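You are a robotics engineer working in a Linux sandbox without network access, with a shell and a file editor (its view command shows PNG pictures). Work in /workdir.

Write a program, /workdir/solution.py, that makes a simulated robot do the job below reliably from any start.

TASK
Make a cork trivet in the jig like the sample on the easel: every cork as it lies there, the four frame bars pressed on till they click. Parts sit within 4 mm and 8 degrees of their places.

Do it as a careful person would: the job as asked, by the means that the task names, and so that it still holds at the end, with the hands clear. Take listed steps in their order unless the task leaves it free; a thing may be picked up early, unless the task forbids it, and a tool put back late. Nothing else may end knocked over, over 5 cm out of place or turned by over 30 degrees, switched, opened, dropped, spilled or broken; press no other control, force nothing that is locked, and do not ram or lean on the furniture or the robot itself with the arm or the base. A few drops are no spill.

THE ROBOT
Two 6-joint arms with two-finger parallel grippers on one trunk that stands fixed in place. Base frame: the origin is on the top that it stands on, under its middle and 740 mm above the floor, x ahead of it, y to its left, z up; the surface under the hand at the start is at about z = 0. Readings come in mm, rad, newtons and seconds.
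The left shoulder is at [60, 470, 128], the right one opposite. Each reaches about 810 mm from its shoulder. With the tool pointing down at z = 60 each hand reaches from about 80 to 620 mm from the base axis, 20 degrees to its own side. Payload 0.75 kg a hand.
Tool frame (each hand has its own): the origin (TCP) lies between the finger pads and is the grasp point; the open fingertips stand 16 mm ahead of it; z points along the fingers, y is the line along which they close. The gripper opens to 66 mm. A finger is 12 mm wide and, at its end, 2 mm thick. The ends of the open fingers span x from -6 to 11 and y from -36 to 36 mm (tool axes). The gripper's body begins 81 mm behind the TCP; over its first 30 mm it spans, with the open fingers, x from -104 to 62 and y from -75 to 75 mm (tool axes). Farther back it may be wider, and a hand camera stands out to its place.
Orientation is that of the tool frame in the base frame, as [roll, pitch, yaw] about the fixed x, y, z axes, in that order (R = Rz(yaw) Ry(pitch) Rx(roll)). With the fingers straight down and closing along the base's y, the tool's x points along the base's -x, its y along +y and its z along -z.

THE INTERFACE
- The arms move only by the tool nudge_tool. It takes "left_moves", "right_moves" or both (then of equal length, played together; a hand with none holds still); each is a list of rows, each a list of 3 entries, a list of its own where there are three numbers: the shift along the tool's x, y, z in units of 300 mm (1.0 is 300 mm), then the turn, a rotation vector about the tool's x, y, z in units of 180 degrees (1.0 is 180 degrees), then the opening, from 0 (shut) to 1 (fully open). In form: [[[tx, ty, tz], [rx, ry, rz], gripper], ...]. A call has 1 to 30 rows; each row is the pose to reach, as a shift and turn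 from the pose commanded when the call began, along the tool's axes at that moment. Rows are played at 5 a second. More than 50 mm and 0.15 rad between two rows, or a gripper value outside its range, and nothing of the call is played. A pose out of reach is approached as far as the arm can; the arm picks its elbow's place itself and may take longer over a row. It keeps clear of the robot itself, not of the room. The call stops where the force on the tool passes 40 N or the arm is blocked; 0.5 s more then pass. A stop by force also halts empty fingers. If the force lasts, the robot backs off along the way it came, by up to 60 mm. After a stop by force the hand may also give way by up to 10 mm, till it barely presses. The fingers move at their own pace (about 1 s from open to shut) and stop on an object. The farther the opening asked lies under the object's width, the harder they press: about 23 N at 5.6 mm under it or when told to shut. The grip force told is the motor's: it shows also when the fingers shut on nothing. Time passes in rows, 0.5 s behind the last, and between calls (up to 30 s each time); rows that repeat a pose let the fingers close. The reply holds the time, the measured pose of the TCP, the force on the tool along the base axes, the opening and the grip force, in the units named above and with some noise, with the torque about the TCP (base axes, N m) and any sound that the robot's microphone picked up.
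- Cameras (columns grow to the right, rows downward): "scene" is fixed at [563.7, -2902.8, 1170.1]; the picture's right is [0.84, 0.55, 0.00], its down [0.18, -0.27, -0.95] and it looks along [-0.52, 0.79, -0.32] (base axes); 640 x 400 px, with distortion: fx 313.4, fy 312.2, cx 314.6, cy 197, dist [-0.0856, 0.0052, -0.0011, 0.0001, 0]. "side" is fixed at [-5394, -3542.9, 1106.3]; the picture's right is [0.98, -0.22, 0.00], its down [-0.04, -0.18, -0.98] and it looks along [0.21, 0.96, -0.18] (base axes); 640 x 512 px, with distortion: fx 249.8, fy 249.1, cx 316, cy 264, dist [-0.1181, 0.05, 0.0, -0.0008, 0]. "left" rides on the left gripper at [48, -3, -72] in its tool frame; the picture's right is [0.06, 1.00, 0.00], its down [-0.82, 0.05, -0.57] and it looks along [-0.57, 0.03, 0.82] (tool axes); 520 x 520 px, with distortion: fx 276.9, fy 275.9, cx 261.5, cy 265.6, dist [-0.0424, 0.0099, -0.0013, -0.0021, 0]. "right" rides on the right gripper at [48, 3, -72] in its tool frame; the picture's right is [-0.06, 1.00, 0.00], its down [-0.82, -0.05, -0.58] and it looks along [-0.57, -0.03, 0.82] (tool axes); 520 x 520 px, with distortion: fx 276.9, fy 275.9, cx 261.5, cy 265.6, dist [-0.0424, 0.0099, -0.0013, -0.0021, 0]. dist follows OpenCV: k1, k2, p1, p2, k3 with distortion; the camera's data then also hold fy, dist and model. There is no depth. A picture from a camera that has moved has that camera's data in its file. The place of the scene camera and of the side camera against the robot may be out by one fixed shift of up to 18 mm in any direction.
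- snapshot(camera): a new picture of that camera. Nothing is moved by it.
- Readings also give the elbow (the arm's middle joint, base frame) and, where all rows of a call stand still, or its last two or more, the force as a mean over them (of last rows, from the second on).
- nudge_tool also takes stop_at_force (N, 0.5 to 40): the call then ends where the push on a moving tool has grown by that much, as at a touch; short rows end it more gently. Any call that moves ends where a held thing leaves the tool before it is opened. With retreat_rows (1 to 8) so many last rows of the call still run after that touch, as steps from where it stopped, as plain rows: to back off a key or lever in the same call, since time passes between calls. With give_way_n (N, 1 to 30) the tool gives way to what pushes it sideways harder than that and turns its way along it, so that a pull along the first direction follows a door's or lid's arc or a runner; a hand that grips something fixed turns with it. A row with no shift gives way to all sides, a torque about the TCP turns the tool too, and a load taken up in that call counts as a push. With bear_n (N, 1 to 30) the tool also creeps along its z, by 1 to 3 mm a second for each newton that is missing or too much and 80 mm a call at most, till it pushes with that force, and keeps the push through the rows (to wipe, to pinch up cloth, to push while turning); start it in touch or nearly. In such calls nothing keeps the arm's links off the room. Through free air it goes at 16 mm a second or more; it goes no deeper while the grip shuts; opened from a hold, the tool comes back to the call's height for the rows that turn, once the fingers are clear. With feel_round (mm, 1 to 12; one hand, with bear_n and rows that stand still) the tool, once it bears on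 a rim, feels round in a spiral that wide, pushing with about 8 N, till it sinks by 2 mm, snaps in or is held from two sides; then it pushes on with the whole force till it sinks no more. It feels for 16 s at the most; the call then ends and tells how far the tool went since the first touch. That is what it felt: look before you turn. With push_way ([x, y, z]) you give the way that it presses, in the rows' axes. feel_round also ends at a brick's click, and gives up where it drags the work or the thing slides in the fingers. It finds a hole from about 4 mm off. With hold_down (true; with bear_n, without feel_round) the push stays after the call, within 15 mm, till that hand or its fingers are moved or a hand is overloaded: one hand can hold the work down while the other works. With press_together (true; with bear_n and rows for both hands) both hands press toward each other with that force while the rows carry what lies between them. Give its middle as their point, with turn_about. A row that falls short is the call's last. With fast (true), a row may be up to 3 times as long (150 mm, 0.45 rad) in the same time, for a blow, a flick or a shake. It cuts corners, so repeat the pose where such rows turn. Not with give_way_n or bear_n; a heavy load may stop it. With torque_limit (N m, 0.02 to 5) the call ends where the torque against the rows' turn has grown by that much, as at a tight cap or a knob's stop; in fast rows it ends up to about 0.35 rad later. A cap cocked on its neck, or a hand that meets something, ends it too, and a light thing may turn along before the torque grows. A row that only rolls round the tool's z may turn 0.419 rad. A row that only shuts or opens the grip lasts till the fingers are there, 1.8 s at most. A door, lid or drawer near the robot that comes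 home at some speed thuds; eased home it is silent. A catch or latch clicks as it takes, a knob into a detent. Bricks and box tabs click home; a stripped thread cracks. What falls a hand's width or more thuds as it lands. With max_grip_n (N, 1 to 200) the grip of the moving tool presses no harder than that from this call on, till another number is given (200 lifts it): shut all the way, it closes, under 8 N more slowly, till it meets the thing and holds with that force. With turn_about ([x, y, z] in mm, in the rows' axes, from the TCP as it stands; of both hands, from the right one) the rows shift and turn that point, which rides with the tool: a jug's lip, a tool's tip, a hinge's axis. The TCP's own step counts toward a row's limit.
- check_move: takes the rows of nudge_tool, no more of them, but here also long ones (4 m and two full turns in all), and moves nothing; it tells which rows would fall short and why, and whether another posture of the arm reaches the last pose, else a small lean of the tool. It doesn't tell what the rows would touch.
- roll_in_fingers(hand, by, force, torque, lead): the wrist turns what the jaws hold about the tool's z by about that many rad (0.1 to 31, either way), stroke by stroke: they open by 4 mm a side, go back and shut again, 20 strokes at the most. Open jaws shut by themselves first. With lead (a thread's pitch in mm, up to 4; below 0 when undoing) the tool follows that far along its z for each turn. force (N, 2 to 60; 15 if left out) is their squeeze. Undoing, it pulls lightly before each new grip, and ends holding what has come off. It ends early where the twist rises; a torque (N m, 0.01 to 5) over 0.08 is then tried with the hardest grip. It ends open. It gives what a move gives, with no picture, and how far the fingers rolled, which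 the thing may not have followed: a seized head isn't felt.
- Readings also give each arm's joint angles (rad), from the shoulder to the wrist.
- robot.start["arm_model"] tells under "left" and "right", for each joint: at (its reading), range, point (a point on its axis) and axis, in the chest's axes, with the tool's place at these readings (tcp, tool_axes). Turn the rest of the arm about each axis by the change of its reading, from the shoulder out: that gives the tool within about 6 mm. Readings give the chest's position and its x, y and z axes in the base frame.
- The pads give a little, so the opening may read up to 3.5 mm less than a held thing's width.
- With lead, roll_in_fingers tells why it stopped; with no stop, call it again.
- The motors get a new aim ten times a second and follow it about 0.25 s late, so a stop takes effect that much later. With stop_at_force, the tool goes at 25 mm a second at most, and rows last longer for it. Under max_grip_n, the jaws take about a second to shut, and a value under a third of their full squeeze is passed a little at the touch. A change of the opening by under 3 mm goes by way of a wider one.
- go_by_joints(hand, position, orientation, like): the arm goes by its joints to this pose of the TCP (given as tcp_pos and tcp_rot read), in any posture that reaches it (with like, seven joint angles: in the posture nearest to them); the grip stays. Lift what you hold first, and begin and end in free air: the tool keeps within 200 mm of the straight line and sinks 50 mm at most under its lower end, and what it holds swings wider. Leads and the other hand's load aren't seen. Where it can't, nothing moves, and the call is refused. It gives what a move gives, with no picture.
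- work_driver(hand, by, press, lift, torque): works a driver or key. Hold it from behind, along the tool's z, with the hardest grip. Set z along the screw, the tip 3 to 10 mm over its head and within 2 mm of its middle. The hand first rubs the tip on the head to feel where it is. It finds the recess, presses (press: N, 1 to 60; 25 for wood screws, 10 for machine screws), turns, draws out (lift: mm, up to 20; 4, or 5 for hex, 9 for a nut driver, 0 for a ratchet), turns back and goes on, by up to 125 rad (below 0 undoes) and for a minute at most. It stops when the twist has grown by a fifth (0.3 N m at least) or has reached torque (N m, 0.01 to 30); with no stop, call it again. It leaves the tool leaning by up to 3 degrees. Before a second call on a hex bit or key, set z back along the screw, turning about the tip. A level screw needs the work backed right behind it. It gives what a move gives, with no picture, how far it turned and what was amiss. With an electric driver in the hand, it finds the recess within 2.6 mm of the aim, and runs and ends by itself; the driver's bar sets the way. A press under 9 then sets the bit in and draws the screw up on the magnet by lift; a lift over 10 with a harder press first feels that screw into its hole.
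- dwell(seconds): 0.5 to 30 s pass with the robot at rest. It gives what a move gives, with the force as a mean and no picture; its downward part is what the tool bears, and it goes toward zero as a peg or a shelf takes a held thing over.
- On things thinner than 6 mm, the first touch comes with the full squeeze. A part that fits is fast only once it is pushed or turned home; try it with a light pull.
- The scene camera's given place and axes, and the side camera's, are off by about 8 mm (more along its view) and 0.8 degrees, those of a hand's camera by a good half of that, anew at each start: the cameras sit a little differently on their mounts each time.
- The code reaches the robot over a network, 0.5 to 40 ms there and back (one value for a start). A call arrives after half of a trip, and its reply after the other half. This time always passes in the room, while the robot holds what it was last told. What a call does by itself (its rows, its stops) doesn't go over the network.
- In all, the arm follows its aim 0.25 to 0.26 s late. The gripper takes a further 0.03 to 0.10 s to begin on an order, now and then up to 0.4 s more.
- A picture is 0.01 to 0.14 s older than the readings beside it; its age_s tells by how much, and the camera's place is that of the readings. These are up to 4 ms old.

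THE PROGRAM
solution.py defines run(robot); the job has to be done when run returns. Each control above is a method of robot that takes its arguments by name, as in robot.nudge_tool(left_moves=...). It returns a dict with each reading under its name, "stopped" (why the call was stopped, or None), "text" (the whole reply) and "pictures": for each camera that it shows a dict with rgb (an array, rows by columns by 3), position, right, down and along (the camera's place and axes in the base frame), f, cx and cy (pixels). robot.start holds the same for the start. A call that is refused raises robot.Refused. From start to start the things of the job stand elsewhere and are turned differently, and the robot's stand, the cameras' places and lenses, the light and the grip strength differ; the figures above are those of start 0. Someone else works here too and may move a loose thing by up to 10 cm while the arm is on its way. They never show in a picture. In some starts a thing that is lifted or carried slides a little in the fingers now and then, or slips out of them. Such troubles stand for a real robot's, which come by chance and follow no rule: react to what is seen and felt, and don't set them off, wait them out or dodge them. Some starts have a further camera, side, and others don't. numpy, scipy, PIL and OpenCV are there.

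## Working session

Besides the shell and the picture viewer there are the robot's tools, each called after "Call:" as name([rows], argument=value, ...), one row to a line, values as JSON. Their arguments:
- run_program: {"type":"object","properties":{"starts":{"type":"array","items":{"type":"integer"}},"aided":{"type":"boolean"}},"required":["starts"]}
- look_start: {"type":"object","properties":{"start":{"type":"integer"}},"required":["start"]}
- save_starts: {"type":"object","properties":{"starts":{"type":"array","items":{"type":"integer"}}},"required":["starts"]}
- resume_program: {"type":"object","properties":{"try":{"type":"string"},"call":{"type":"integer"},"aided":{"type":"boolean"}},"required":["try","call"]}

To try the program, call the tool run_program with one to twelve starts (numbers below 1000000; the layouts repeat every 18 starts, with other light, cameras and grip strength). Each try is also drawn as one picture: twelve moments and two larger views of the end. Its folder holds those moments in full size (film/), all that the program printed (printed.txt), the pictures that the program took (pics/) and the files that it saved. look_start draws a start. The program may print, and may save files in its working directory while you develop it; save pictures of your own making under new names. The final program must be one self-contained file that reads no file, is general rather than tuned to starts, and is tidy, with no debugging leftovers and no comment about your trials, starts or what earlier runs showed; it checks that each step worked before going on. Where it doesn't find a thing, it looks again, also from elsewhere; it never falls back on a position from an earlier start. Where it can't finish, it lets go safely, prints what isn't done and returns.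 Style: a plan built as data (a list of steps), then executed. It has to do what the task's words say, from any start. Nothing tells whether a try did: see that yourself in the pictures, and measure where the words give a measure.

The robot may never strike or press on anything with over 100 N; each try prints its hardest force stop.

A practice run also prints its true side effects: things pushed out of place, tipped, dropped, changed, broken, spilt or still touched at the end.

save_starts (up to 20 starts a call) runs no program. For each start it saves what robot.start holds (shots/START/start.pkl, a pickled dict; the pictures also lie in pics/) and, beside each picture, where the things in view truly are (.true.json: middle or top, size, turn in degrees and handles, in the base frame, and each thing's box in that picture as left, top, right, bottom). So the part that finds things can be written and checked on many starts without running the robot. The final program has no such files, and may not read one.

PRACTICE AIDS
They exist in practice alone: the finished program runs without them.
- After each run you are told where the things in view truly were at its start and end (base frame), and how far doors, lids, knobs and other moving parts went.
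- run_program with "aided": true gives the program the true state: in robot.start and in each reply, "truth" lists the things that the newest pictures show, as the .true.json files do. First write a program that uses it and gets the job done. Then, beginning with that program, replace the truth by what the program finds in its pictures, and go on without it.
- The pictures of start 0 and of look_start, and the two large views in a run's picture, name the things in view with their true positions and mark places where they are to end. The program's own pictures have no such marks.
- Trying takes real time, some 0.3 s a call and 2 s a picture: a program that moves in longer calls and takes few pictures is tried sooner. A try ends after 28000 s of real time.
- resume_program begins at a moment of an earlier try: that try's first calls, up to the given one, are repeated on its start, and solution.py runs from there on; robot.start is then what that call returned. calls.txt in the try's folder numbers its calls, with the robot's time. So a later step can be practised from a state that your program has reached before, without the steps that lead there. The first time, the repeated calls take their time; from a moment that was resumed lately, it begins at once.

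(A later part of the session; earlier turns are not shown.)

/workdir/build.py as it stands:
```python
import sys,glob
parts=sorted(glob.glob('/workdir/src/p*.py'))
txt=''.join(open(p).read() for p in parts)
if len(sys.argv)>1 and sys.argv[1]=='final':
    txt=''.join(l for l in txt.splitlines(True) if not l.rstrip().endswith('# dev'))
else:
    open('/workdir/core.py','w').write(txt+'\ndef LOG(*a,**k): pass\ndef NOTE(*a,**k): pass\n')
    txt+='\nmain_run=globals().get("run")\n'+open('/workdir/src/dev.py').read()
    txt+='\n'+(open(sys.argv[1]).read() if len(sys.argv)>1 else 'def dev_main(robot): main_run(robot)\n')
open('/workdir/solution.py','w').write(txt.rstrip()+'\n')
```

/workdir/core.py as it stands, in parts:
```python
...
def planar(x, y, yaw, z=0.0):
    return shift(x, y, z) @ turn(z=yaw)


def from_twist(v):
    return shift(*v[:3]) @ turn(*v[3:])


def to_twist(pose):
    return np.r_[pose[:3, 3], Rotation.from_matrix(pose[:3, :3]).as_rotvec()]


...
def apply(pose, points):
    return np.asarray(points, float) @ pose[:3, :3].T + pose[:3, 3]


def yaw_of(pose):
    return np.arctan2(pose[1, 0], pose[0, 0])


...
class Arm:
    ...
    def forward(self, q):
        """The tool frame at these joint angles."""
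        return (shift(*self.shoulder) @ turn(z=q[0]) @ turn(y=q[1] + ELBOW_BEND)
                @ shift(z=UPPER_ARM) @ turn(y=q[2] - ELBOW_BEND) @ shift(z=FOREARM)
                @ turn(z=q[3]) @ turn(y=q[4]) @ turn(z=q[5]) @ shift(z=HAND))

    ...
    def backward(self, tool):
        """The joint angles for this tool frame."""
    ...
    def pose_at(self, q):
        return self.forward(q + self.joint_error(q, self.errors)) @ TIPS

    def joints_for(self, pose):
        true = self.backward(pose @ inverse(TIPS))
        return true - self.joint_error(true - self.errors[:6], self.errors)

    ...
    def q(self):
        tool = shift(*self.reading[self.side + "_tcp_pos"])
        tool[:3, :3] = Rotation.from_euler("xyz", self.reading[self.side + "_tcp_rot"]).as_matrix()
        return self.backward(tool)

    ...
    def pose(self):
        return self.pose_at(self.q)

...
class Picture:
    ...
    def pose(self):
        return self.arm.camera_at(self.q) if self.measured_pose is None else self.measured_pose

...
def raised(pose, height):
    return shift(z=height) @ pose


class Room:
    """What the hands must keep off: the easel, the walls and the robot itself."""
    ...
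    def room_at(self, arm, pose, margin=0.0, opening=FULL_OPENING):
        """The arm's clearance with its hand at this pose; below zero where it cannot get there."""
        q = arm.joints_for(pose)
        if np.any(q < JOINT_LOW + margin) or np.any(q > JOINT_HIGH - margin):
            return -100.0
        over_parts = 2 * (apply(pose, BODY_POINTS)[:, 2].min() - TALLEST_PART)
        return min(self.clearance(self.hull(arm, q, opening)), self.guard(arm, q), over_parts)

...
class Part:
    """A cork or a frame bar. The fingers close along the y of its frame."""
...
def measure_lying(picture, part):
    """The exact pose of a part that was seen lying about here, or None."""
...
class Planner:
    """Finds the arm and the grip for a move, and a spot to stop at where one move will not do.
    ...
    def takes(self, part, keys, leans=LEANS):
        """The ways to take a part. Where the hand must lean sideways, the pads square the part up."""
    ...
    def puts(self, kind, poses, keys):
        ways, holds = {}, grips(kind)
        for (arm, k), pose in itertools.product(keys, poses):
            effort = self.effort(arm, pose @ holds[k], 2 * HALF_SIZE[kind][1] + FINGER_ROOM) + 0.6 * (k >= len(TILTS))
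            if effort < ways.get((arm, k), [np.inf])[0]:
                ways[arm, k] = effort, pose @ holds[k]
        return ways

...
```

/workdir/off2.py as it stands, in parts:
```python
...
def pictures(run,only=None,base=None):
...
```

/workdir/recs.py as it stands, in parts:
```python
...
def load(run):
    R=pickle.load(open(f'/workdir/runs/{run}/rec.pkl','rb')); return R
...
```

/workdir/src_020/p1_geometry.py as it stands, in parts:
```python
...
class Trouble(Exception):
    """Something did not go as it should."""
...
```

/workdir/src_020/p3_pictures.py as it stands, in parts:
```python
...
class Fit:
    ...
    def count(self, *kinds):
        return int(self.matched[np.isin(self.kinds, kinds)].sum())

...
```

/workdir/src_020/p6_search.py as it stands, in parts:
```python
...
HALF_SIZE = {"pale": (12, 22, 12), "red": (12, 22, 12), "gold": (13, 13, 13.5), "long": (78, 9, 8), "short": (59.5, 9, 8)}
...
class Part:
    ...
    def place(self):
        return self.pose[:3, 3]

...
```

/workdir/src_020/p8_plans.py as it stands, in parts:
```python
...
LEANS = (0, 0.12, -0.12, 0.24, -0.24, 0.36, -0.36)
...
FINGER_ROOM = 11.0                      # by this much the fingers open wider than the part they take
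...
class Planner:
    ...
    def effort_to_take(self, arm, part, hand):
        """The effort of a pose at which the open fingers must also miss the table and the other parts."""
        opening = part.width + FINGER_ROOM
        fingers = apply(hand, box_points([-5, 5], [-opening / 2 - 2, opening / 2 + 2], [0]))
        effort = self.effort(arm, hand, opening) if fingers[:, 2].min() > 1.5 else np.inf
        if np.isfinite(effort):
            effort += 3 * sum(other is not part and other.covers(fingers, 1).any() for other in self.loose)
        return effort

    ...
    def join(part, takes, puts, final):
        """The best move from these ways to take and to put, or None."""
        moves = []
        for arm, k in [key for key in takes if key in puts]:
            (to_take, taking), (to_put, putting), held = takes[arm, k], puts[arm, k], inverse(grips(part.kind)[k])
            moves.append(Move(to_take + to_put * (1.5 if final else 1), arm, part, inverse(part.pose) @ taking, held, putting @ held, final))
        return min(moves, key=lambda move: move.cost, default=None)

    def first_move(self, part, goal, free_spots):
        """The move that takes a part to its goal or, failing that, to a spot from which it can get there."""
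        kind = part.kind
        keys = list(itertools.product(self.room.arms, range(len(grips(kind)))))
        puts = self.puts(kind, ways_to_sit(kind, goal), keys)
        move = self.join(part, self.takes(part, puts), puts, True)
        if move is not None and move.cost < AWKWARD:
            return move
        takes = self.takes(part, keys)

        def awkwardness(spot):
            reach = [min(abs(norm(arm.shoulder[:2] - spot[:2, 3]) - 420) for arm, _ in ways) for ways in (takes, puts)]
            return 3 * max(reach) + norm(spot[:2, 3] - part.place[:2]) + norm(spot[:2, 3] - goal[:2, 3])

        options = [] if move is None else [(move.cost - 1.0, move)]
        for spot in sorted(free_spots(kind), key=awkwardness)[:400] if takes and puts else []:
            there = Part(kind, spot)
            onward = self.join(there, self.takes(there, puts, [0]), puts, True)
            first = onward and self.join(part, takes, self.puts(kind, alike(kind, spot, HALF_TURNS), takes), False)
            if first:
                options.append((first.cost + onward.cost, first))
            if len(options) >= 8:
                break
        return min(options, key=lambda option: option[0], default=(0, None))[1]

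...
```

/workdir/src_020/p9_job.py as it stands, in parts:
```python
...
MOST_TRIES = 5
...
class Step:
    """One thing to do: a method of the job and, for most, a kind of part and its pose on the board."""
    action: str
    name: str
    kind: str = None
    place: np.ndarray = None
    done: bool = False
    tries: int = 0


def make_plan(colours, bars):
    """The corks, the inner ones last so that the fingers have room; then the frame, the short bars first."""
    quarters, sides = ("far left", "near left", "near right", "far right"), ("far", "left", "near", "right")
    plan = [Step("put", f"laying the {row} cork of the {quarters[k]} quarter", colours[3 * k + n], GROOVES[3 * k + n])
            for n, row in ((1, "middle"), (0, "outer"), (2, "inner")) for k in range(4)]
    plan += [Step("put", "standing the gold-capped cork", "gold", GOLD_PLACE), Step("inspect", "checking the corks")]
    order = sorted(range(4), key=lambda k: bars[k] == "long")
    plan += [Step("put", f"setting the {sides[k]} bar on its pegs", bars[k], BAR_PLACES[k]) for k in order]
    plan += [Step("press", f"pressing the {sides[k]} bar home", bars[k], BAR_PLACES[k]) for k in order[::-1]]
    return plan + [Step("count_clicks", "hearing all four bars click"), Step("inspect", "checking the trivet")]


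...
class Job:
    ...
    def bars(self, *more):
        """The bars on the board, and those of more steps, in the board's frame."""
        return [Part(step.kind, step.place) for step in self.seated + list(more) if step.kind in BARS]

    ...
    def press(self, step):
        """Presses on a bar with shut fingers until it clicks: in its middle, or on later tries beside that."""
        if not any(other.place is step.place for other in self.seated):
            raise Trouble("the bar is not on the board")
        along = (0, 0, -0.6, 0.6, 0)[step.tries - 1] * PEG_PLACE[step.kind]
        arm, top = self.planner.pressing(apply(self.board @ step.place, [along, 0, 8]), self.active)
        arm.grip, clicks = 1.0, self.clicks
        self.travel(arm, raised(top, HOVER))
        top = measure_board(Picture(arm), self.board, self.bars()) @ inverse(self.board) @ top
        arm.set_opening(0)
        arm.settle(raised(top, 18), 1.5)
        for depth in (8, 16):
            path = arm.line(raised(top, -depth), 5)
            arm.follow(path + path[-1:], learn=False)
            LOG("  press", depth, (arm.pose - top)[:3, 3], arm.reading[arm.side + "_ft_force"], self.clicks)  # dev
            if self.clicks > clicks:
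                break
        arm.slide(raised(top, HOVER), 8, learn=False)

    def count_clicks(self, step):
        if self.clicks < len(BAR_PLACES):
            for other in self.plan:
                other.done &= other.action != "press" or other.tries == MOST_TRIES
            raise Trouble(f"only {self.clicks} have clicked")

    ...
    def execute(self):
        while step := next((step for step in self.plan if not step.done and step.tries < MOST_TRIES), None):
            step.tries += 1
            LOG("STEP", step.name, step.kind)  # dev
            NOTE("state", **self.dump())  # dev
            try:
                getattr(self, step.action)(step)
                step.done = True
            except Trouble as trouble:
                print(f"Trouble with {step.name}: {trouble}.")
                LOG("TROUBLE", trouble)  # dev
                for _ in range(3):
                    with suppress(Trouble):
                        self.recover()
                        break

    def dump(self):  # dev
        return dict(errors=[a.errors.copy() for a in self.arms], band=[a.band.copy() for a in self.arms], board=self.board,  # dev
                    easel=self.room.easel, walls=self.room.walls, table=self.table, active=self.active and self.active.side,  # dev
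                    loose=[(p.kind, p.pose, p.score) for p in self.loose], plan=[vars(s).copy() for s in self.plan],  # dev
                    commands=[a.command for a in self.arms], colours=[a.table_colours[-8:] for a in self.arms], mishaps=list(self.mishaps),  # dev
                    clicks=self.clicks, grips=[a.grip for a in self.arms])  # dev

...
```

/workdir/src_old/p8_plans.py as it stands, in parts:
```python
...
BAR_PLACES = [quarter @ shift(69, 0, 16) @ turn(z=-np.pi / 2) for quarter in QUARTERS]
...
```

```bash
cd /workdir && ls runs | tail -8; ls runs/020_start0 | head; grep -n -E "STEP|move|replan|TROUBLE|noted" runs/020_start0/log.txt | sed -n 28,62p | cut -c1-200; cat recs.py off2.py t7.py
```

```text
018_start8
019_start8
020_start0
020_start1
020_start10
020_start12
020_start4
020_start9
calls.txt
film
film.png
log.txt
pics
printed.txt
rec.pkl
solution.py
244:[297 426s] STEP standing the gold-capped cork gold
245:[297 426s]   move right 0.01 True [ 328.   -479.66   13.5 ] 1.00
262:[317 454s] STEP checking the corks None
308:[321 459s] STEP setting the left bar on its pegs short
309:[321 459s]   move right 0.06 True [ 373.   -299.66    8.  ] 0.81
331:[347 488s] STEP setting the right bar on its pegs short
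332:[347 488s]   move right 2.96 True [ 661.   -230.66    8.  ] 0.68
334:[349 495s]   replan False inf
335:[363 512s]   noted l(484,198)87 l(487,342)80 s(658,-231)71
336:[363 512s]   move right 2.91 True [ 658.   -230.66    8.  ] 0.71
338:[365 522s]   replan False inf
339:[379 539s]   noted l(484,198)86 l(487,342)79 s(658,-231)70
340:[379 539s]   move right 2.91 True [ 658.   -230.66    8.  ] 0.70
342:[381 548s]   replan False inf
343:[395 566s]   noted l(484,198)87 l(487,342)79 s(658,-231)71
344:[395 566s]   move right 2.91 True [ 658.   -230.66    8.  ] 0.71
346:[397 576s]   replan False inf
347:[397 576s] TROUBLE no such part could be got at
348:[398 578s] STEP setting the right bar on its pegs short
349:[400 581s]   noted s(663,-230)96
350:[402 586s]   noted s(663,-230)94
351:[402 586s]   move right 3.02 True [ 663.29 -230.35    8.  ] 0.94
353:[404 595s]   replan False inf
354:[406 598s]   noted s(663,-230)95
355:[408 603s]   noted s(663,-230)94
356:[408 603s]   move right 3.02 True [ 663.29 -230.35    8.  ] 0.94
358:[410 611s]   replan False inf
359:[412 614s]   noted s(663,-230)95
360:[414 619s]   noted s(663,-230)94
361:[414 619s]   move right 3.02 True [ 663.29 -230.35    8.  ] 0.94
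363:[416 628s]   replan False inf
364:[418 632s]   noted s(663,-230)95
365:[420 637s]   noted s(663,-230)94
366:[420 637s]   move right 3.02 True [ 663.29 -230.35    8.  ] 0.94
368:[422 645s]   replan False inf
# dev: load a recorded run
import pickle,cv2,numpy as np,glob
def load(run):
    R=pickle.load(open(f'/workdir/runs/{run}/rec.pkl','rb')); return R
def img(R,i):
    r=R['calls'][i][2]; (c,p),=r['pictures'].items(); p=dict(p); p['rgb']=cv2.imdecode(p['rgb'],1); return c,p
def snaps(R): return [i for i,c in enumerate(R['calls']) if c[0]=='snapshot']
def show(run,out='v/a.png',idx=None,cols=5,size=330):
    from montage import montage
    R=load(run); S=snaps(R) if idx is None else idx
    montage([img(R,i)[1]['rgb'][...,::-1].copy() for i in S],out,cols=cols,size=size,labels=[f'{i} {img(R,i)[0]}' for i in S])
if __name__=='__main__':
    import sys
    a=sys.argv
    show(a[1],idx=eval(a[2]) if len(a)>2 and a[2]!='-' else None,cols=int(a[3]) if len(a)>3 else 5,size=int(a[4]) if len(a)>4 else 330)
# dev: rebuild Picture objects (dict notes); each picture gets the errors noted at or after it
import core as C, numpy as np, pickle, cv2, copy
from recs import *
np.set_printoptions(precision=2,suppress=True,linewidth=200)
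class Fake:
    Refused=Exception
    def snapshot(s,camera): return {'pictures':{camera:s.pic}}
def pictures(run,only=None,base=None):
    R=load(run); rb=Fake(); rb.start=dict(R['start'])
    if 'arm_model' not in rb.start: rb.start={**load(base)['start'],**rb.start}
    arms={h:C.Arm(rb,h) for h in ('left','right')}; P={}; last=rb.start
    side={i:list(c[2]['pictures'])[0] for i,c in enumerate(R['calls']) if c[0]=='snapshot'}
    notes=[n for n in R['notes'] if isinstance(n,dict) and n['call'] in side and 'errors' in n and np.ndim(n['errors'])==1]
    for i,(n,k,r) in enumerate(R['calls']):
        if n=='snapshot':
            c,p=img(R,i); rb.pic=p; arms[c].reading=last; pic=C.Picture(arms[c])
            if only is None or i in only:
                pic.arm=copy.copy(arms[c]); mine=[m for m in notes if side[m['call']]==c]
                m=[m for m in mine if m['call']>=i] or mine[-1:]
                if m: pic.arm.errors=m[0]['errors']
                pic.truth=r.get('truth'); pic.notes={m['tag']:m for m in R['notes'] if isinstance(m,dict) and m['call']==i}; P[i]=pic
        elif isinstance(r,dict) and 'left_tcp_pos' in r: last=r
    return R,arms,P
def draw(pic,pose,edges,im=None,col=(0,255,0),scale=1):
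    im=cv2.resize(np.clip(pic.rgb,0,255).astype(np.uint8)[...,::-1].copy(),None,fx=scale,fy=scale,interpolation=cv2.INTER_CUBIC) if im is None else im
    for u in pic.pixels(C.apply(pose,edges[:,:3])): cv2.circle(im,tuple(((u+.5)*scale).astype(int).tolist()),1,col,-1)
    return im
# offline test of planner and routes with ideal arms
import pickle, sys, time, numpy as np, core
from core import *
np.set_printoptions(precision=2,suppress=True,linewidth=200)
S=pickle.load(open('scenes.pkl','rb'))
class Fake:
    Refused=Exception
class IArm(Arm):
    qq=None
    @property
    def q(self): return Arm.q.fget(self) if self.qq is None else self.qq
def scene(k):
    s=S[k]; rb=Fake(); rb.start=s['start']
    arms=[IArm(rb,h) for h in ('left','right')]
    for a,e in zip(arms,s['errors']): a.errors=e
    room=Room(arms); room.easel=s['easel']; room.walls=s['walls']
    parts=[Part(kind,pose) for sc,kind,pose in s['parts'] if sc>0.55]
    return s,arms,room,parts
def spots(s,loose):
    def f(kind):
        dist=cv2.distanceTransform((s['table']>0.6).astype(np.uint8),cv2.DIST_L2,3)*3
        x,y,z=HALF_SIZE[kind]; outline=box_points(np.linspace(-x,x,5),[-y,y],[0])
        sp=[planar(*p,z) for p in box_points(range(60,520,24),range(-400,401,24),np.arange(6)*np.pi/6)]
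        cells=(np.array([apply(p,outline) for p in sp])-s['places'][0,0])[...,1::-1]/3
        return [p for p,g in zip(sp,sample(dist,cells).min(1)) if g>24]
    return f
def go(room,a,pose):
    path=room.route(a,pose); c=room.path_clearance(a,path); a.qq=path[-1]
    return c,len(path),max(a.pose_at(q)[2,3] for q in path)
if __name__=='__main__':
  for k in (map(int,sys.argv[1:]) if sys.argv[1:] else S):
    s,arms,room,parts=scene(k); pl=Planner(room,parts); out=''; t0=time.time(); worst=99; top=0
    for a in arms: a.qq=a.joints_for(hand_pose((330,a.outward*400,280)))
    steps=[('red' if r==1 else 'pale',GROOVES[3*q+r]) for r in (1,0,2) for q in range(4)]+[('gold',GOLD_PLACE)]+[(BARS[q%2],BAR_PLACES[q]) for q in (1,3,0,2)]
    active=None
    for kind,g in steps:
        goal=s['board']@g
        for n in range(3):
            part=min((p for p in parts if p.kind==kind),key=lambda p:norm(p.place-goal[:3,3]))
            m=pl.first_move(part,goal,spots(s,parts))
            if m is None: out+=f' {kind[0]}NONE{part.place[:2].round()}'; parts.remove(part); break
            a=m.arm
            try:
                if active not in (None,a): go(room,active,hand_pose((330,active.outward*400,280)))
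                active=a
                c1=go(room,a,raised(m.taking,HOVER)); a.load=Part(kind,m.held)
                c2=go(room,a,raised(m.goal@inverse(a.load.pose),HOVER)); worst=min(worst,c1[0],c2[0]); top=max(top,c2[2])
            except Trouble as e: out+=f" NOWAY({a.side},{a.load is not None},{part.place[:2].round()})"
            a.load=None; parts.remove(part)
            if m.cost>0.5 or not m.final or kind in BARS: out+=f" {kind[0]}{a.side[0].upper()}{m.cost:.1f}"+"~"*int(kind in BARS and m.held[0,0]>0)+('' if m.final else f'>({m.goal[0,3]:.0f},{m.goal[1,3]:.0f})')
            if m.final:
                if kind in BARS:
                    b,pose=pl.pressing(apply(goal,[0,0,8]),a); out+=f'[{b.side[0]}{pl.effort(b,pose,0):.1f}]'
                break
            parts.append(Part(kind,planar(*m.goal[:2,3],yaw_of(m.goal),HALF_SIZE[kind][2])))
    print(k,out,f'clear {worst:.0f} top {top:.0f} {time.time()-t0:.0f}s',flush=True)
```

```bash
cd /workdir && awk '/setting the near bar/{f=1} f{print}' runs/020_start1/log.txt | grep -v settle | head -60 | cut -c1-220
```

```text
[458 598s] STEP setting the near bar on its pegs long
[458 598s]   move left 0.14 True [ 34.   218.14   8.  ] 0.77
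[460 602s]   measure long 1 [1. 1. 1. 1. 1. 1.] [ 0.13  0.77 -1.12 -0.   -0.   -0.05]
[464 606s]   measure long 1 [1. 1. 1. 1. 1. 1.] [ 0.19 -0.16  0.5  -0.   -0.   -0.  ]
[468 611s]   gripped 16.90 [1.34 1.99 0.82]
[470 613s]   measure long 1 [1.   1.   1.   1.   0.93 1.  ] [ 1.68 -0.26 -0.16 -0.   -0.01 -0.01]
[471 617s] STOPPED stopped in row 18 (left hand): the held thing left the tool; the commanded pose is now the measured one
[471 617s] TROUBLE the left arm fell short: stopped in row 18 (left hand): the held thing left the tool; the commanded pose is now the measured one
[472 618s] STEP setting the near bar on its pegs long
[475 620s]   noted l(100,158)86
[477 626s]   noted l(100,158)84
[477 626s]   move left 0.18 True [100.43 157.6    8.  ] 0.84
[479 633s]   measure long 1 [1.   1.   1.   1.   1.   0.71] [-0.59 -0.59 -0.93 -0.    0.    0.04]
[481 635s]   measure long 1 [1.   1.   1.   1.   1.   0.64] [ 0.05 -0.03  0.16  0.    0.    0.  ]
[483 638s]   gripped 17.00 [ 0.28 -0.59 -1.75]
[485 640s]   measure long 1 [1.   1.   1.   1.   0.86 1.  ] [-0.19 -0.17  1.96 -0.   -0.   -0.01]
[486 644s] STOPPED stopped in row 18 (left hand): the held thing left the tool; the commanded pose is now the measured one
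[486 644s] TROUBLE the left arm fell short: stopped in row 18 (left hand): the held thing left the tool; the commanded pose is now the measured one
[487 644s] STEP setting the near bar on its pegs long
[490 647s]   noted l(88,118)81
[492 652s]   noted l(88,118)81
[492 652s]   move left 0.40 True [ 88.37 118.49   8.  ] 0.81
[494 656s]   measure long 1 [1.   1.   1.   1.   1.   0.21] [-0.52 -0.02 -2.14 -0.   -0.    0.01]
[496 658s]   measure long 1 [1.   1.   1.   1.   1.   0.21] [ 0.4  -0.11  0.5  -0.   -0.   -0.  ]
[499 662s]   gripped 16.80 [-0.5  -0.01  0.46]
[501 664s]   measure long 1 [1.   1.   1.   1.   0.21 1.  ] [ 0.86  0.07 -0.07 -0.    0.01  0.  ]
[505 672s]   measure long 18 [0.93 1.   1.   1.   0.14 1.  ] [-0.03 -0.01  0.05 -0.    0.   -0.  ]
[505 672s]   board 57 14 [-0.17 -0.69  1.52  0.   -0.    0.  ] [11.79 22.48]
[508 675s]   measure long 1 [0.98 1.   1.   1.   0.36 1.  ] [ 0.03  0.02 -0.2   0.   -0.   -0.  ]
[508 675s]   board 20 4 [ 0.   -0.06 -0.01  0.   -0.    0.  ] [ 0.01 19.31]
[514 682s]   down [ 0.47  0.32 10.98] [2.3, -4.2, 8.2]
[516 682s]   measure long 1 [0.89 1.   1.   1.   0.29 1.  ] [ 0.02 -0.01  0.   -0.   -0.   -0.  ]
[516 682s]   bar at [ 0.74  0.04  9.79 -0.   -0.01 -0.  ] 10.17
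[521 687s]   board 31 85 [-0.66 -0.51  1.28 -0.   -0.01  0.  ] [15.15 19.91]
[521 687s]   measure long 1 [0.83 1.   0.58 1.   0.93 0.86] [ 0.07 -0.09 -0.67  0.   -0.01 -0.  ]
[521 687s]   sits setting the near bar on its pegs [ 0.07 -0.09 -0.67  0.   -0.01 -0.  ]
[521 687s] STEP pressing the near bar home long
[523 689s]   board 0 74 [-0.83  0.24  0.1  -0.   -0.    0.  ] [16.65  6.95]
[526 695s] TEXT heard: snap
[526 695s]   press 8 [-0.13 -0.18 -1.04] [0.4, -4.3, 22.1] 1
[527 697s] STEP pressing the far bar home long
[529 698s]   board 0 86 [-0.15 -0.33  0.64  0.    0.    0.  ] [16.74  6.25]
[532 705s] TEXT heard: snap
[532 705s]   press 8 [-0.17  0.11 -1.56] [3.6, -6.1, 18.9] 2
[533 707s] STEP pressing the right bar home short
[535 708s]   board 33 106 [-0.34 -1.21  0.47  0.01  0.    0.  ] [12.23 13.8 ]
[538 714s] TEXT heard: snap
[538 714s]   press 8 [ 0.75 -0.57 -0.57] [4.7, -9.8, 18.2] 3
[539 716s] STEP pressing the left bar home short
[541 718s]   board 0 93 [-0.13 -0.45 -0.64  0.   -0.    0.  ] [17.77 13.83]
[544 724s] TEXT heard: snap
[544 724s]   press 8 [ 0.66 -0.33 -0.78] [1.9, -3.3, 19.6] 4
[545 726s] STEP hearing all four bars click None
[545 726s] STEP checking the trivet None
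[549 734s]   board 0 114 [-0.52 -0.98 -0.19  0.   -0.   -0.  ] [10.02 18.02]
[549 734s]   measure red 1 [0.71 0.96] [ 0.05  1.05  0.13  0.   -0.   -0.  ]
[549 734s]   sits laying the middle cork of the far left quarter [ 0.05  1.05  0.13  0.   -0.   -0.  ]
[549 734s]   board 0 114 [-0.52 -0.98 -0.19  0.   -0.   -0.  ] [10.02 18.02]
[549 734s]   measure red 3 [0.92 0.  ] [-0.    0.64  0.05 -0.    0.    0.  ]
[549 734s]   board 0 114 [-0.04 -0.72 -0.01 -0.    0.   -0.  ] [18.36 10.24]
```

```bash
cd /workdir && python recs.py 020_start1 "[460,470,475,477,479,485,490,492,494,501]" 5 380 && python - <<'E'
import pickle,numpy as np
from recs import *
np.set_printoptions(precision=1,suppress=True,linewidth=200)
R=load('020_start1')
for i in (469,471,484,486):
    n,k,r=R['calls'][i]
    print(i,n,len(k.get('left_moves',[])),r['left_tcp_pos'],r['left_tcp_rot'],r['left_ft_force'],r['left_opening'],r.get('heard'))
    print(r['text'][:400])
E
sed -n 1,3p runs/020_start1/calls.txt | cut -c1-200
```

```text
469 nudge_tool 5 [29.8, 239.6, 75.6] [3.12, 0.031, 1.923] [1.9, 0.3, -10.6] 16.9 None
clock: 612.6
left_tcp_pos: [29.8, 239.6, 75.6]
left_tcp_rot: [3.12, 0.031, 1.923]
left_ft_force: [1.9, 0.3, -10.6]
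left_ft_torque: [-0.36, -0.02, -0.07]
left_opening: 16.9
left_finger_force: 24.5
left_joint angles: [1.73, -0.283, 0.0, 2.407, -0.04, 1.0, 0.531]
left_elbow: [65.6, 497.0, 435.9]
right_tcp_pos: [330.4, -396.7, 305.7]
right_tcp_rot: [3.091, 0.03, 3.109]
right_ft_force: [2.4, 0.0, 1.3]

471 nudge_tool 26 [122.3, 121.0, 76.2] [-3.108, 0.026, -2.388] [3.0, -14.6, -0.9] 0.0 None
clock: 616.7
left_tcp_pos: [122.3, 121.0, 76.2]
left_tcp_rot: [-3.108, 0.026, -2.388]
left_ft_force: [3.0, -14.6, -0.9]
left_ft_torque: [0.37, 0.13, 0.08]
left_opening: 0.0
left_finger_force: 19.2
left_joint angles: [1.417, 0.099, 0.0, 1.976, -0.045, 1.054, 2.192]
left_elbow: [72.5, 380.2, 422.3]
right_tcp_pos: [330.4, -396.7, 305.8]
right_tcp_rot: [3.091, 0.03, 3.109]
right_ft_force: [4.2, 0.0, 4
484 nudge_tool 5 [131.0, 161.4, 74.5] [3.122, -0.037, 0.239] [-0.5, 0.6, -9.7] 17.0 None
clock: 639.5
left_tcp_pos: [131.0, 161.4, 74.5]
left_tcp_rot: [3.122, -0.037, 0.239]
left_ft_force: [-0.5, 0.6, -9.7]
left_ft_torque: [-0.38, 0.01, -0.01]
left_opening: 17.0
left_finger_force: 23.9
left_joint angles: [1.368, -0.012, 0.0, 2.124, -0.045, 1.011, -1.511]
left_elbow: [69.9, 414.1, 429.2]
right_tcp_pos: [330.3, -396.6, 305.3]
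right_tcp_rot: [3.091, 0.031, 3.108]
right_ft_force: [0.9, 1.
486 nudge_tool 22 [154.2, 127.3, 77.9] [3.112, 0.031, 2.251] [2.7, -9.8, 1.2] 0.0 None
clock: 643.6
left_tcp_pos: [154.2, 127.3, 77.9]
left_tcp_rot: [3.112, 0.031, 2.251]
left_ft_force: [2.7, -9.8, 1.2]
left_ft_torque: [0.09, -0.1, -0.03]
left_opening: 0.0
left_finger_force: 18.4
left_joint angles: [1.325, 0.098, 0.0, 1.97, -0.045, 1.059, 0.457]
left_elbow: [83.4, 385.8, 419.2]
right_tcp_pos: [330.3, -396.6, 305.3]
right_tcp_rot: [3.091, 0.031, 3.108]
right_ft_force: [0.9, 0.1, 0.6]
1 0.8 s nudge_tool
2 1.5 s go_by_joints
3 2.6 s nudge_tool
```

View /workdir/v/a.png

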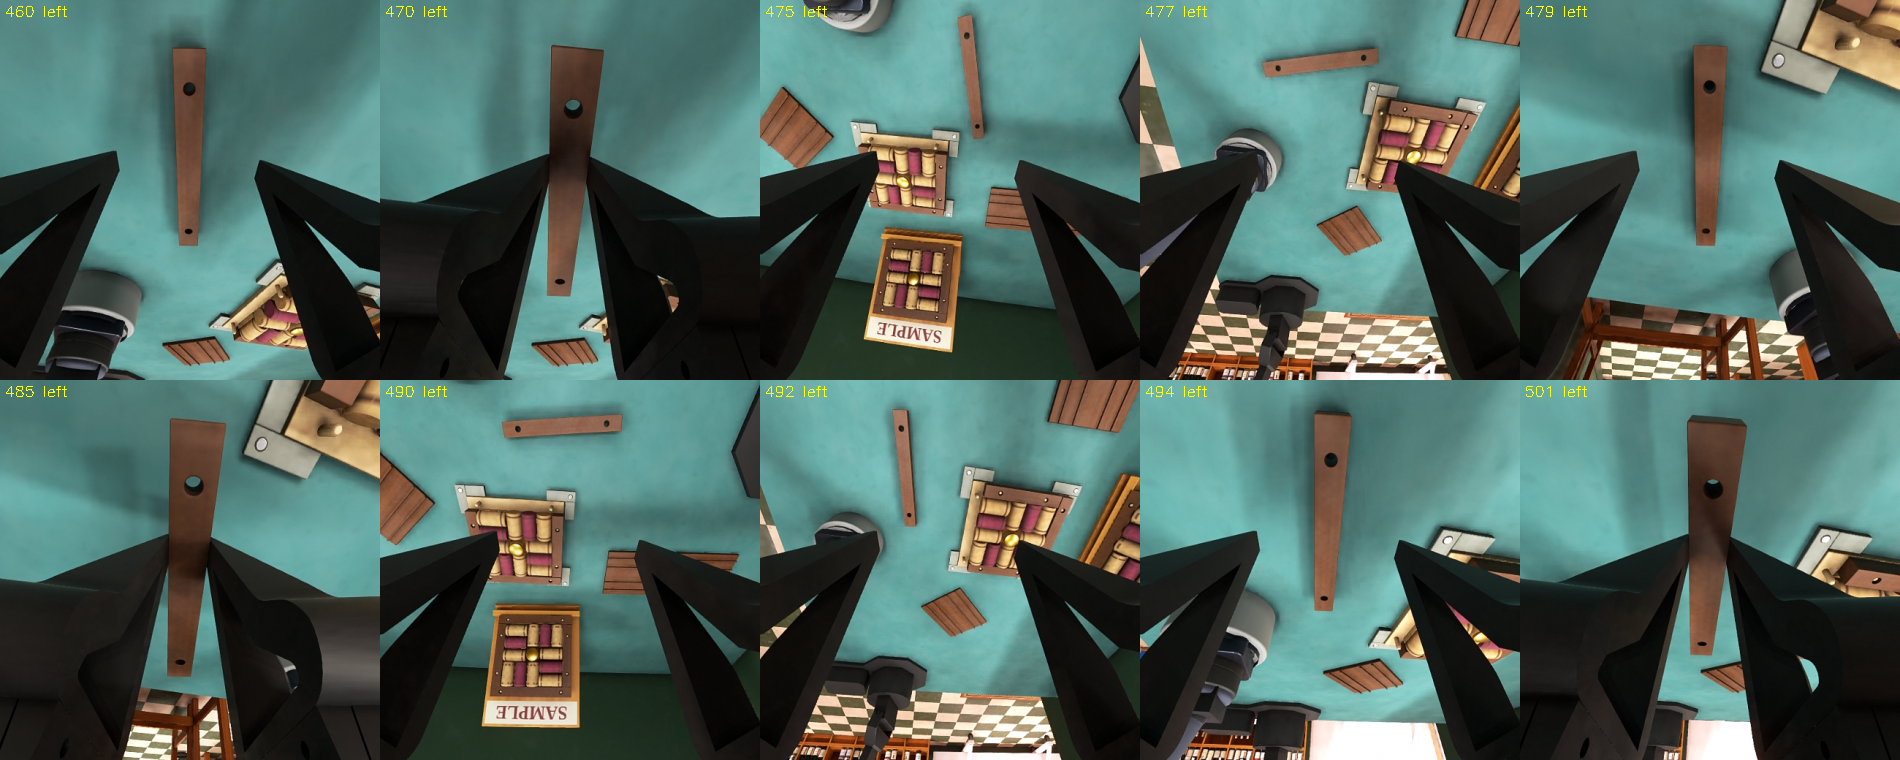

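```bash
cd /workdir && python build.py && python - <<'E'
import pickle,numpy as np
from off2 import *
from core import *
R,arms,P=pictures('020_start1',only=[470,485])
np.set_printoptions(precision=0,suppress=True,linewidth=200)
for i in (471,486):
    pic=P[i-1]; a=pic.arm; held=pic.notes['held']['guess']
    r=R['calls'][i-2][2]; a.reading=r; T0=a.forward(a.q)
    print('start',a.pose[:3,3])
    for k,row in enumerate(R['calls'][i][1]['left_moves']):
        T=T0@from_twist(np.r_[np.array(row[0])*300,np.array(row[1])*np.pi]); q=a.backward(T)
        B=a.pose_at(q)@held
        print(k+1,a.pose_at(q)[:3,3],apply(B,[[-78,0,-8],[78,0,-8]]).ravel(),round(q[5],2))
    for t in R['calls'][i+4][2]['truth']:
        if 'bar' in str(t.get('name')): print(t['name'],t.get('middle'),t.get('turn'))
E
cat runs/020_start1/printed.txt; ls runs/020_start1/film
```

```text
start [ 25. 247.  59.]
1 [ 30. 237.  53.] [  7. 280.  44.  82. 143.  41.] -0.64
2 [ 34. 229.  54.] [  5. 268.  44.  97. 142.  42.] -0.75
3 [ 38. 220.  54.] [  5. 255.  44. 112. 142.  42.] -0.86
4 [ 42. 214.  54.] [  5. 244.  44. 126. 145.  42.] -0.96
5 [ 47. 205.  54.] [  7. 231.  44. 139. 148.  42.] -1.07
6 [ 52. 197.  54.] [  9. 217.  44. 150. 151.  43.] -1.18
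7 [ 58. 188.  54.] [ 12. 203.  44. 161. 156.  43.] -1.29
8 [ 64. 180.  55.] [ 17. 189.  44. 170. 161.  44.] -1.39
9 [ 71. 172.  55.] [ 23. 175.  44. 178. 166.  44.] -1.5
10 [ 77. 164.  55.] [ 29. 161.  44. 185. 172.  45.] -1.61
11 [ 84. 156.  55.] [ 37. 147.  44. 190. 177.  45.] -1.71
12 [ 92. 148.  56.] [ 46. 133.  45. 194. 183.  46.] -1.82
13 [ 99. 141.  56.] [ 56. 120.  45. 197. 188.  46.] -1.93
14 [108. 134.  56.] [ 67. 108.  45. 198. 193.  47.] -2.04
15 [116. 127.  56.] [ 80.  96.  45. 198. 197.  47.] -2.14
16 [125. 120.  57.] [ 93.  84.  45. 198. 200.  48.] -2.25
17 [134. 113.  57.] [106.  74.  46. 196. 202.  48.] -2.36
18 [143. 107.  57.] [121.  65.  46. 194. 203.  48.] -2.46
19 [153. 101.  58.] [136.  56.  46. 191. 202.  49.] -2.57
20 [163.  95.  58.] [152.  49.  47. 188. 200.  49.] -2.68
21 [173.  90.  58.] [168.  42.  47. 185. 197.  49.] -2.78
22 [184.  85.  59.] [185.  37.  48. 182. 193.  49.] -2.89
23 [191.  63.  58.] [192.  15.  47. 188. 171.  49.] -2.89
24 [197.  42.  58.] [199.  -6.  47. 195. 150.  49.] -2.89
25 [204.  20.  58.] [205. -28.  47. 202. 128.  48.] -2.89
26 [204.  20.  58.] [205. -28.  47. 202. 128.  48.] -2.89
long frame bar None None
long frame bar None None
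short frame bar None None
start [130. 165.  57.]
1 [134. 165.  48.] [178. 184.  38.  33. 125.  38.] 1.39
2 [135. 164.  49.] [176. 188.  38.  41. 111.  38.] 1.26
3 [136. 162.  49.] [174. 191.  39.  49.  97.  37.] 1.14
4 [137. 160.  49.] [171. 194.  39.  59.  85.  37.] 1.01
5 [138. 158.  49.] [168. 196.  39.  70.  74.  37.] 0.88
6 [139. 156.  49.] [164. 197.  40.  83.  64.  37.] 0.76
7 [140. 154.  49.] [159. 198.  40.  96.  55.  37.] 0.63
8 [141. 152.  49.] [154. 198.  40. 110.  49.  37.] 0.51
9 [142. 150.  50.] [149. 197.  40. 124.  43.  37.] 0.38
10 [143. 148.  50.] [144. 196.  40. 139.  40.  37.] 0.26
11 [144. 145.  50.] [139. 193.  41. 154.  38.  37.] 0.13
12 [145. 143.  50.] [134. 190.  41. 168.  38.  37.] 0.01
13 [146. 141.  50.] [129. 186.  41. 183.  40.  37.] -0.12
14 [147. 138.  50.] [125. 181.  41. 196.  43.  37.] -0.25
15 [148. 136.  50.] [120. 176.  41. 209.  48.  37.] -0.37
16 [149. 134.  51.] [117. 170.  41. 221.  54.  37.] -0.5
17 [150. 131.  51.] [114. 163.  41. 232.  61.  38.] -0.62
18 [151. 129.  51.] [111. 155.  41. 241.  70.  38.] -0.75
19 [153. 126.  51.] [109. 147.  41. 250.  79.  38.] -0.87
20 [154. 124.  51.] [108. 139.  41. 256.  89.  39.] -1.0
21 [155. 121.  51.] [108. 131.  41. 261. 100.  39.] -1.12
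22 [157. 118.  51.] [109. 122.  41. 264. 111.  40.] -1.25
long frame bar None None
long frame bar None None
short frame bar None None
Trouble with setting the near bar on its pegs: the left arm fell short: stopped in row 18 (left hand): the held thing left the tool; the commanded pose is now the measured one.
Trouble with setting the near bar on its pegs: the left arm fell short: stopped in row 18 (left hand): the held thing left the tool; the commanded pose is now the measured one.
The trivet is finished.
00_0s.png
01_27s.png
02_72s.png
03_100s.png
04_144s.png
05_179s.png
06_249s.png
07_308s.png
08_425s.png
09_527s.png
10_687s.png
11_739s.png
```

```bash
cd /workdir && sed -n 333p runs/020_start0/log.txt; python - <<'E'
import pickle,numpy as np
from off2 import *
from core import *
R,arms,P=pictures('020_start0',only=[349])
st=[n for n in R['notes'] if n['tag']=='state' and n['call']==347][0]
A=[arms['left'],arms['right']]
for a,e in zip(A,st['errors']): a.errors=e
room=Room(A); room.easel=st['easel']; room.walls=st['walls']
loose=[Part(*p) for p in st['loose']]; print([(p.kind,p.place) for p in loose],st['walls'],st['easel'][:2,3],st['table'])
pl=Planner(room,loose)
part=[p for p in loose if p.kind=='short'][0]
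goal=st['board']@[s for s in st['plan'] if 'right bar on' in s['name']][0]['place']
keys=list(itertools.product(A,range(18)))
pose=measure_lying(P[349],part); print(to_twist(part.pose),to_twist(pose))
for p in (part,Part('short',pose),Part('short',planar(*pose[:2,3],yaw_of(pose),8))):
    t=pl.takes(p,keys); print({(a.side,k):round(v[0],2) for (a,k),v in t.items()})
    for (a,k),v in t.items(): print(k,a.joints_for(v[1]),room.room_at(a,v[1],0.02,29),room.room_at(a,raised(v[1],48),0.02),v[1][:3,2],v[1][:3,3])
print({(a.side,k):round(v[0],2) for (a,k),v in pl.puts('short',[goal],keys).items()})
E
python recs.py 020_start0 "[349,402,404]" 3 450
```

```text
[349 495s]   measure short 1 [1.   0.67 1.   0.   1.   0.  ] [-1.01 -3.3  -3.12 -0.    0.   -0.01]
[('long', array([484.  , 198.34,   8.  ])), ('long', array([487.  , 342.34,   8.  ])), ('short', array([ 661.  , -230.66,    8.  ]))] [(array([1, 0]), np.float64(761.4085444936127)), (array([0, 1]), np.float64(568.337942604804))] [522. -44.] ((-80, np.float64(-653.6620573951959)), (np.float64(761.4085444936127), np.float64(568.337942604804)))
[ 661.   -230.66    8.      0.      0.      2.3 ] [ 664.13 -229.21    4.88   -0.     -0.      2.3 ]
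{('right', 13): np.float64(1.74), ('right', 15): np.float64(2.38)}
13 [ 0.35  0.9   0.87 -0.1   0.92  1.22] 24.83172391972613 24.83226004143762 [ 0.45  0.03 -0.89] [ 681.07 -252.96   10.5 ]
15 [ 0.4   0.87  0.97 -0.32  0.83  1.36] 10.30805497800398 16.86187783544736 [ 0.53 -0.07 -0.84] [ 681.07 -252.96   10.5 ]
{}
{('right', 13): np.float64(1.88), ('right', 15): np.float64(2.43)}
13 [ 0.35  0.92  0.84 -0.1   0.94  1.22] 22.431431038182964 22.43195763685702 [ 0.45  0.03 -0.89] [ 684.09 -251.61   10.5 ]
15 [ 0.4   0.88  0.94 -0.32  0.85  1.36] 10.30805497800398 14.41926461700109 [ 0.53 -0.07 -0.84] [ 684.09 -251.61   10.5 ]
{('right', 0): np.float64(0.07), ('right', 1): np.float64(0.11), ('right', 2): np.float64(0.12), ('right', 3): np.float64(0.24), ('right', 4): np.float64(0.56), ('right', 5): np.float64(0.45), ('right', 9): np.float64(0.87), ('right', 11): np.float64(0.67), ('right', 13): np.float64(0.81), ('right', 15): np.float64(1.04), ('right', 17): np.float64(1.35)}
```

View /workdir/v/a.png

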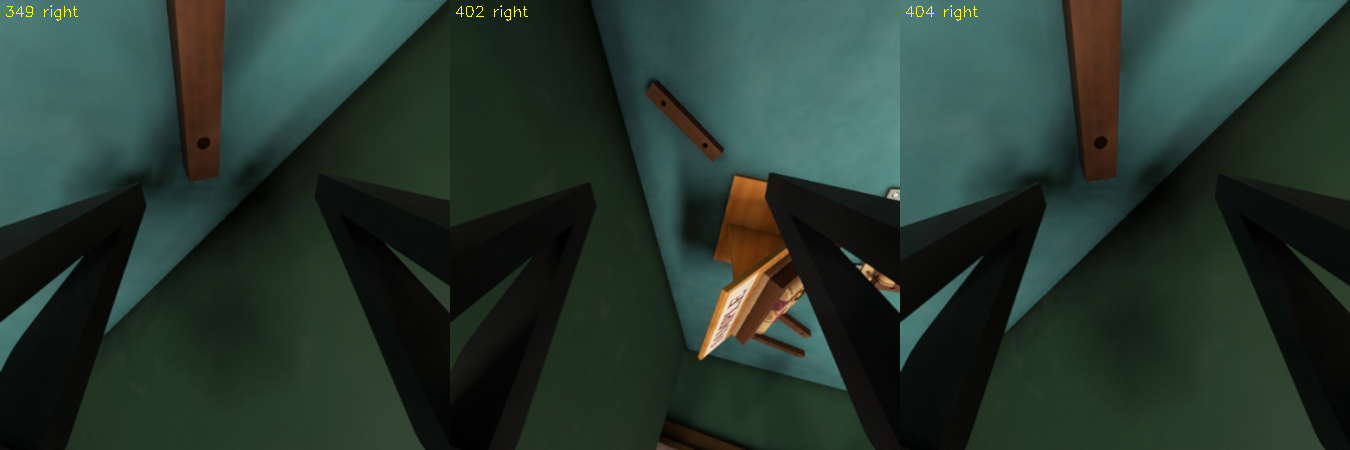

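```bash
cd /workdir && python - <<'E'
import re
def sub(f,a,b):
    t=open(f).read(); assert t.count(a)==1,(f,a,t.count(a)); open(f,'w').write(t.replace(a,b))
sub('src/p8_plans.py','''        opening = part.width + FINGER_ROOM
        fingers =''','''        opening = part.width + FINGER_ROOM
        hand = raised(hand, max(0, HALF_SIZE[part.kind][2] - part.place[2]))    # the arm's errors can make it seem sunk
        fingers =''')
sub('src/p8_plans.py','''move = self.join(part, self.takes(part, puts), puts, True)''','''move = self.join(part, self.takes(part, puts, LEANS[:3]), puts, True)''')
sub('src/p9_job.py','''    place: np.ndarray = None
    done: bool = False
    tries: int = 0
''','''    place: np.ndarray = None
    after: "Step" = None                # a step without which this one makes no sense
    done: bool = False
    tries: int = 0

    @property
    def due(self):
        return not self.done and self.tries < MOST_TRIES and (self.after is None or self.after.done)
''')
sub('src/p9_job.py','''    plan += [Step("put", f"setting the {sides[k]} bar on its pegs", bars[k], BAR_PLACES[k]) for k in order]
    plan += [Step("press", f"pressing the {sides[k]} bar home", bars[k], BAR_PLACES[k]) for k in order[::-1]]
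''','''    setting = {k: Step("put", f"setting the {sides[k]} bar on its pegs", bars[k], BAR_PLACES[k]) for k in order}
    plan += setting.values()
    plan += [Step("press", f"pressing the {sides[k]} bar home", bars[k], BAR_PLACES[k], setting[k]) for k in order[::-1]]
''')
sub('src/p9_job.py','''        if not any(other.place is step.place for other in self.seated):
            raise Trouble("the bar is not on the board")
''','')
sub('src/p9_job.py','''if self.clicks < len(BAR_PLACES):''','''if self.clicks < len(self.bars()):''')
sub('src/p9_job.py','''"hearing all four bars click"''','''"hearing each bar click"''')
sub('src/p9_job.py','''next((step for step in self.plan if not step.done and step.tries < MOST_TRIES), None)''','''next((step for step in self.plan if step.due), None)''')
sub('src/p9_job.py','''plan=[vars(s).copy() for s in self.plan],''','''plan=[{**vars(s), "after": None} for s in self.plan],''')
E
python build.py && python t7.py 0 2 3 5 6 7 11 13 14 15 16 17
```

```text
0  pL1.1 pL0.8 pL1.9 sR0.1[r0.1] sR2.5~>(372,-208) sR0.1[r0.1] lL0.5[l0.2] lL0.2[l0.1] clear 12 top 129 3s
2  rR1.5 sL1.6[l0.0] sR0.2[r0.1] lL0.5[l0.0] lL0.2[l0.1] clear 21 top 93 2s
3  rL1.1 rR0.7 rR0.6 rR0.7 pL0.7 pL0.7 sL0.7[l0.0] sR0.5[r0.1] lL0.2[l0.0] lL0.2[l0.1] clear 17 top 91 2s
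5  rL0.9 sR0.1>(180,8) sL0.1[l0.0] sR0.1[r0.1] lL0.1[l0.0] lL0.1[l0.1] clear 21 top 99 2s
6  rR0.1>(156,8) sR0.0>(180,56) sL0.1[l0.0] sR0.1[r0.1] lL0.3[l0.0] lL0.2[l0.1] clear 18 top 92 3s
7  rL1.1 rR0.7 rR0.5 rR0.7 gR0.8 sR0.4>(180,8) sL0.0[l0.0] sR0.5[r0.1] lL0.2[l0.0] lL0.1[l0.1] clear 21 top 99 3s
11  pL1.1 pL0.9 pL0.0>(156,8) sR0.4[r0.1] sR0.1[r0.1] lL1.0[l0.3] lL0.3[l0.1] clear 18 top 92 2s
13  rR0.0>(180,8) gR0.6 sR0.0>(180,56) sL0.1[l0.0] sR0.1[r0.1] lL0.0[l0.0] lL0.1[l0.1] clear 21 top 98 4s
14  sR0.9[r0.2] sR0.1[r0.1] lL0.1[l0.0] lL0.9[l0.1] clear 19 top 91 2s
15  rL1.8 sR0.0>(180,8) sL0.1[l0.0] sR0.2[r0.1] lL0.0[l0.0] lL1.2[l0.1] clear 21 top 137 2s
16  rR0.7 rR0.6 rR0.7 gR0.9 sR0.6>(180,8) sL0.0[l0.0] sR0.5[r0.1] lL1.3[l0.1] lL0.2[l0.1] clear 19 top 98 3s
17  pL0.7 sR1.5[r0.1] sR0.1[r0.1] lL0.1[l0.1] lL0.2[l0.1] clear 13 top 90 2s
```

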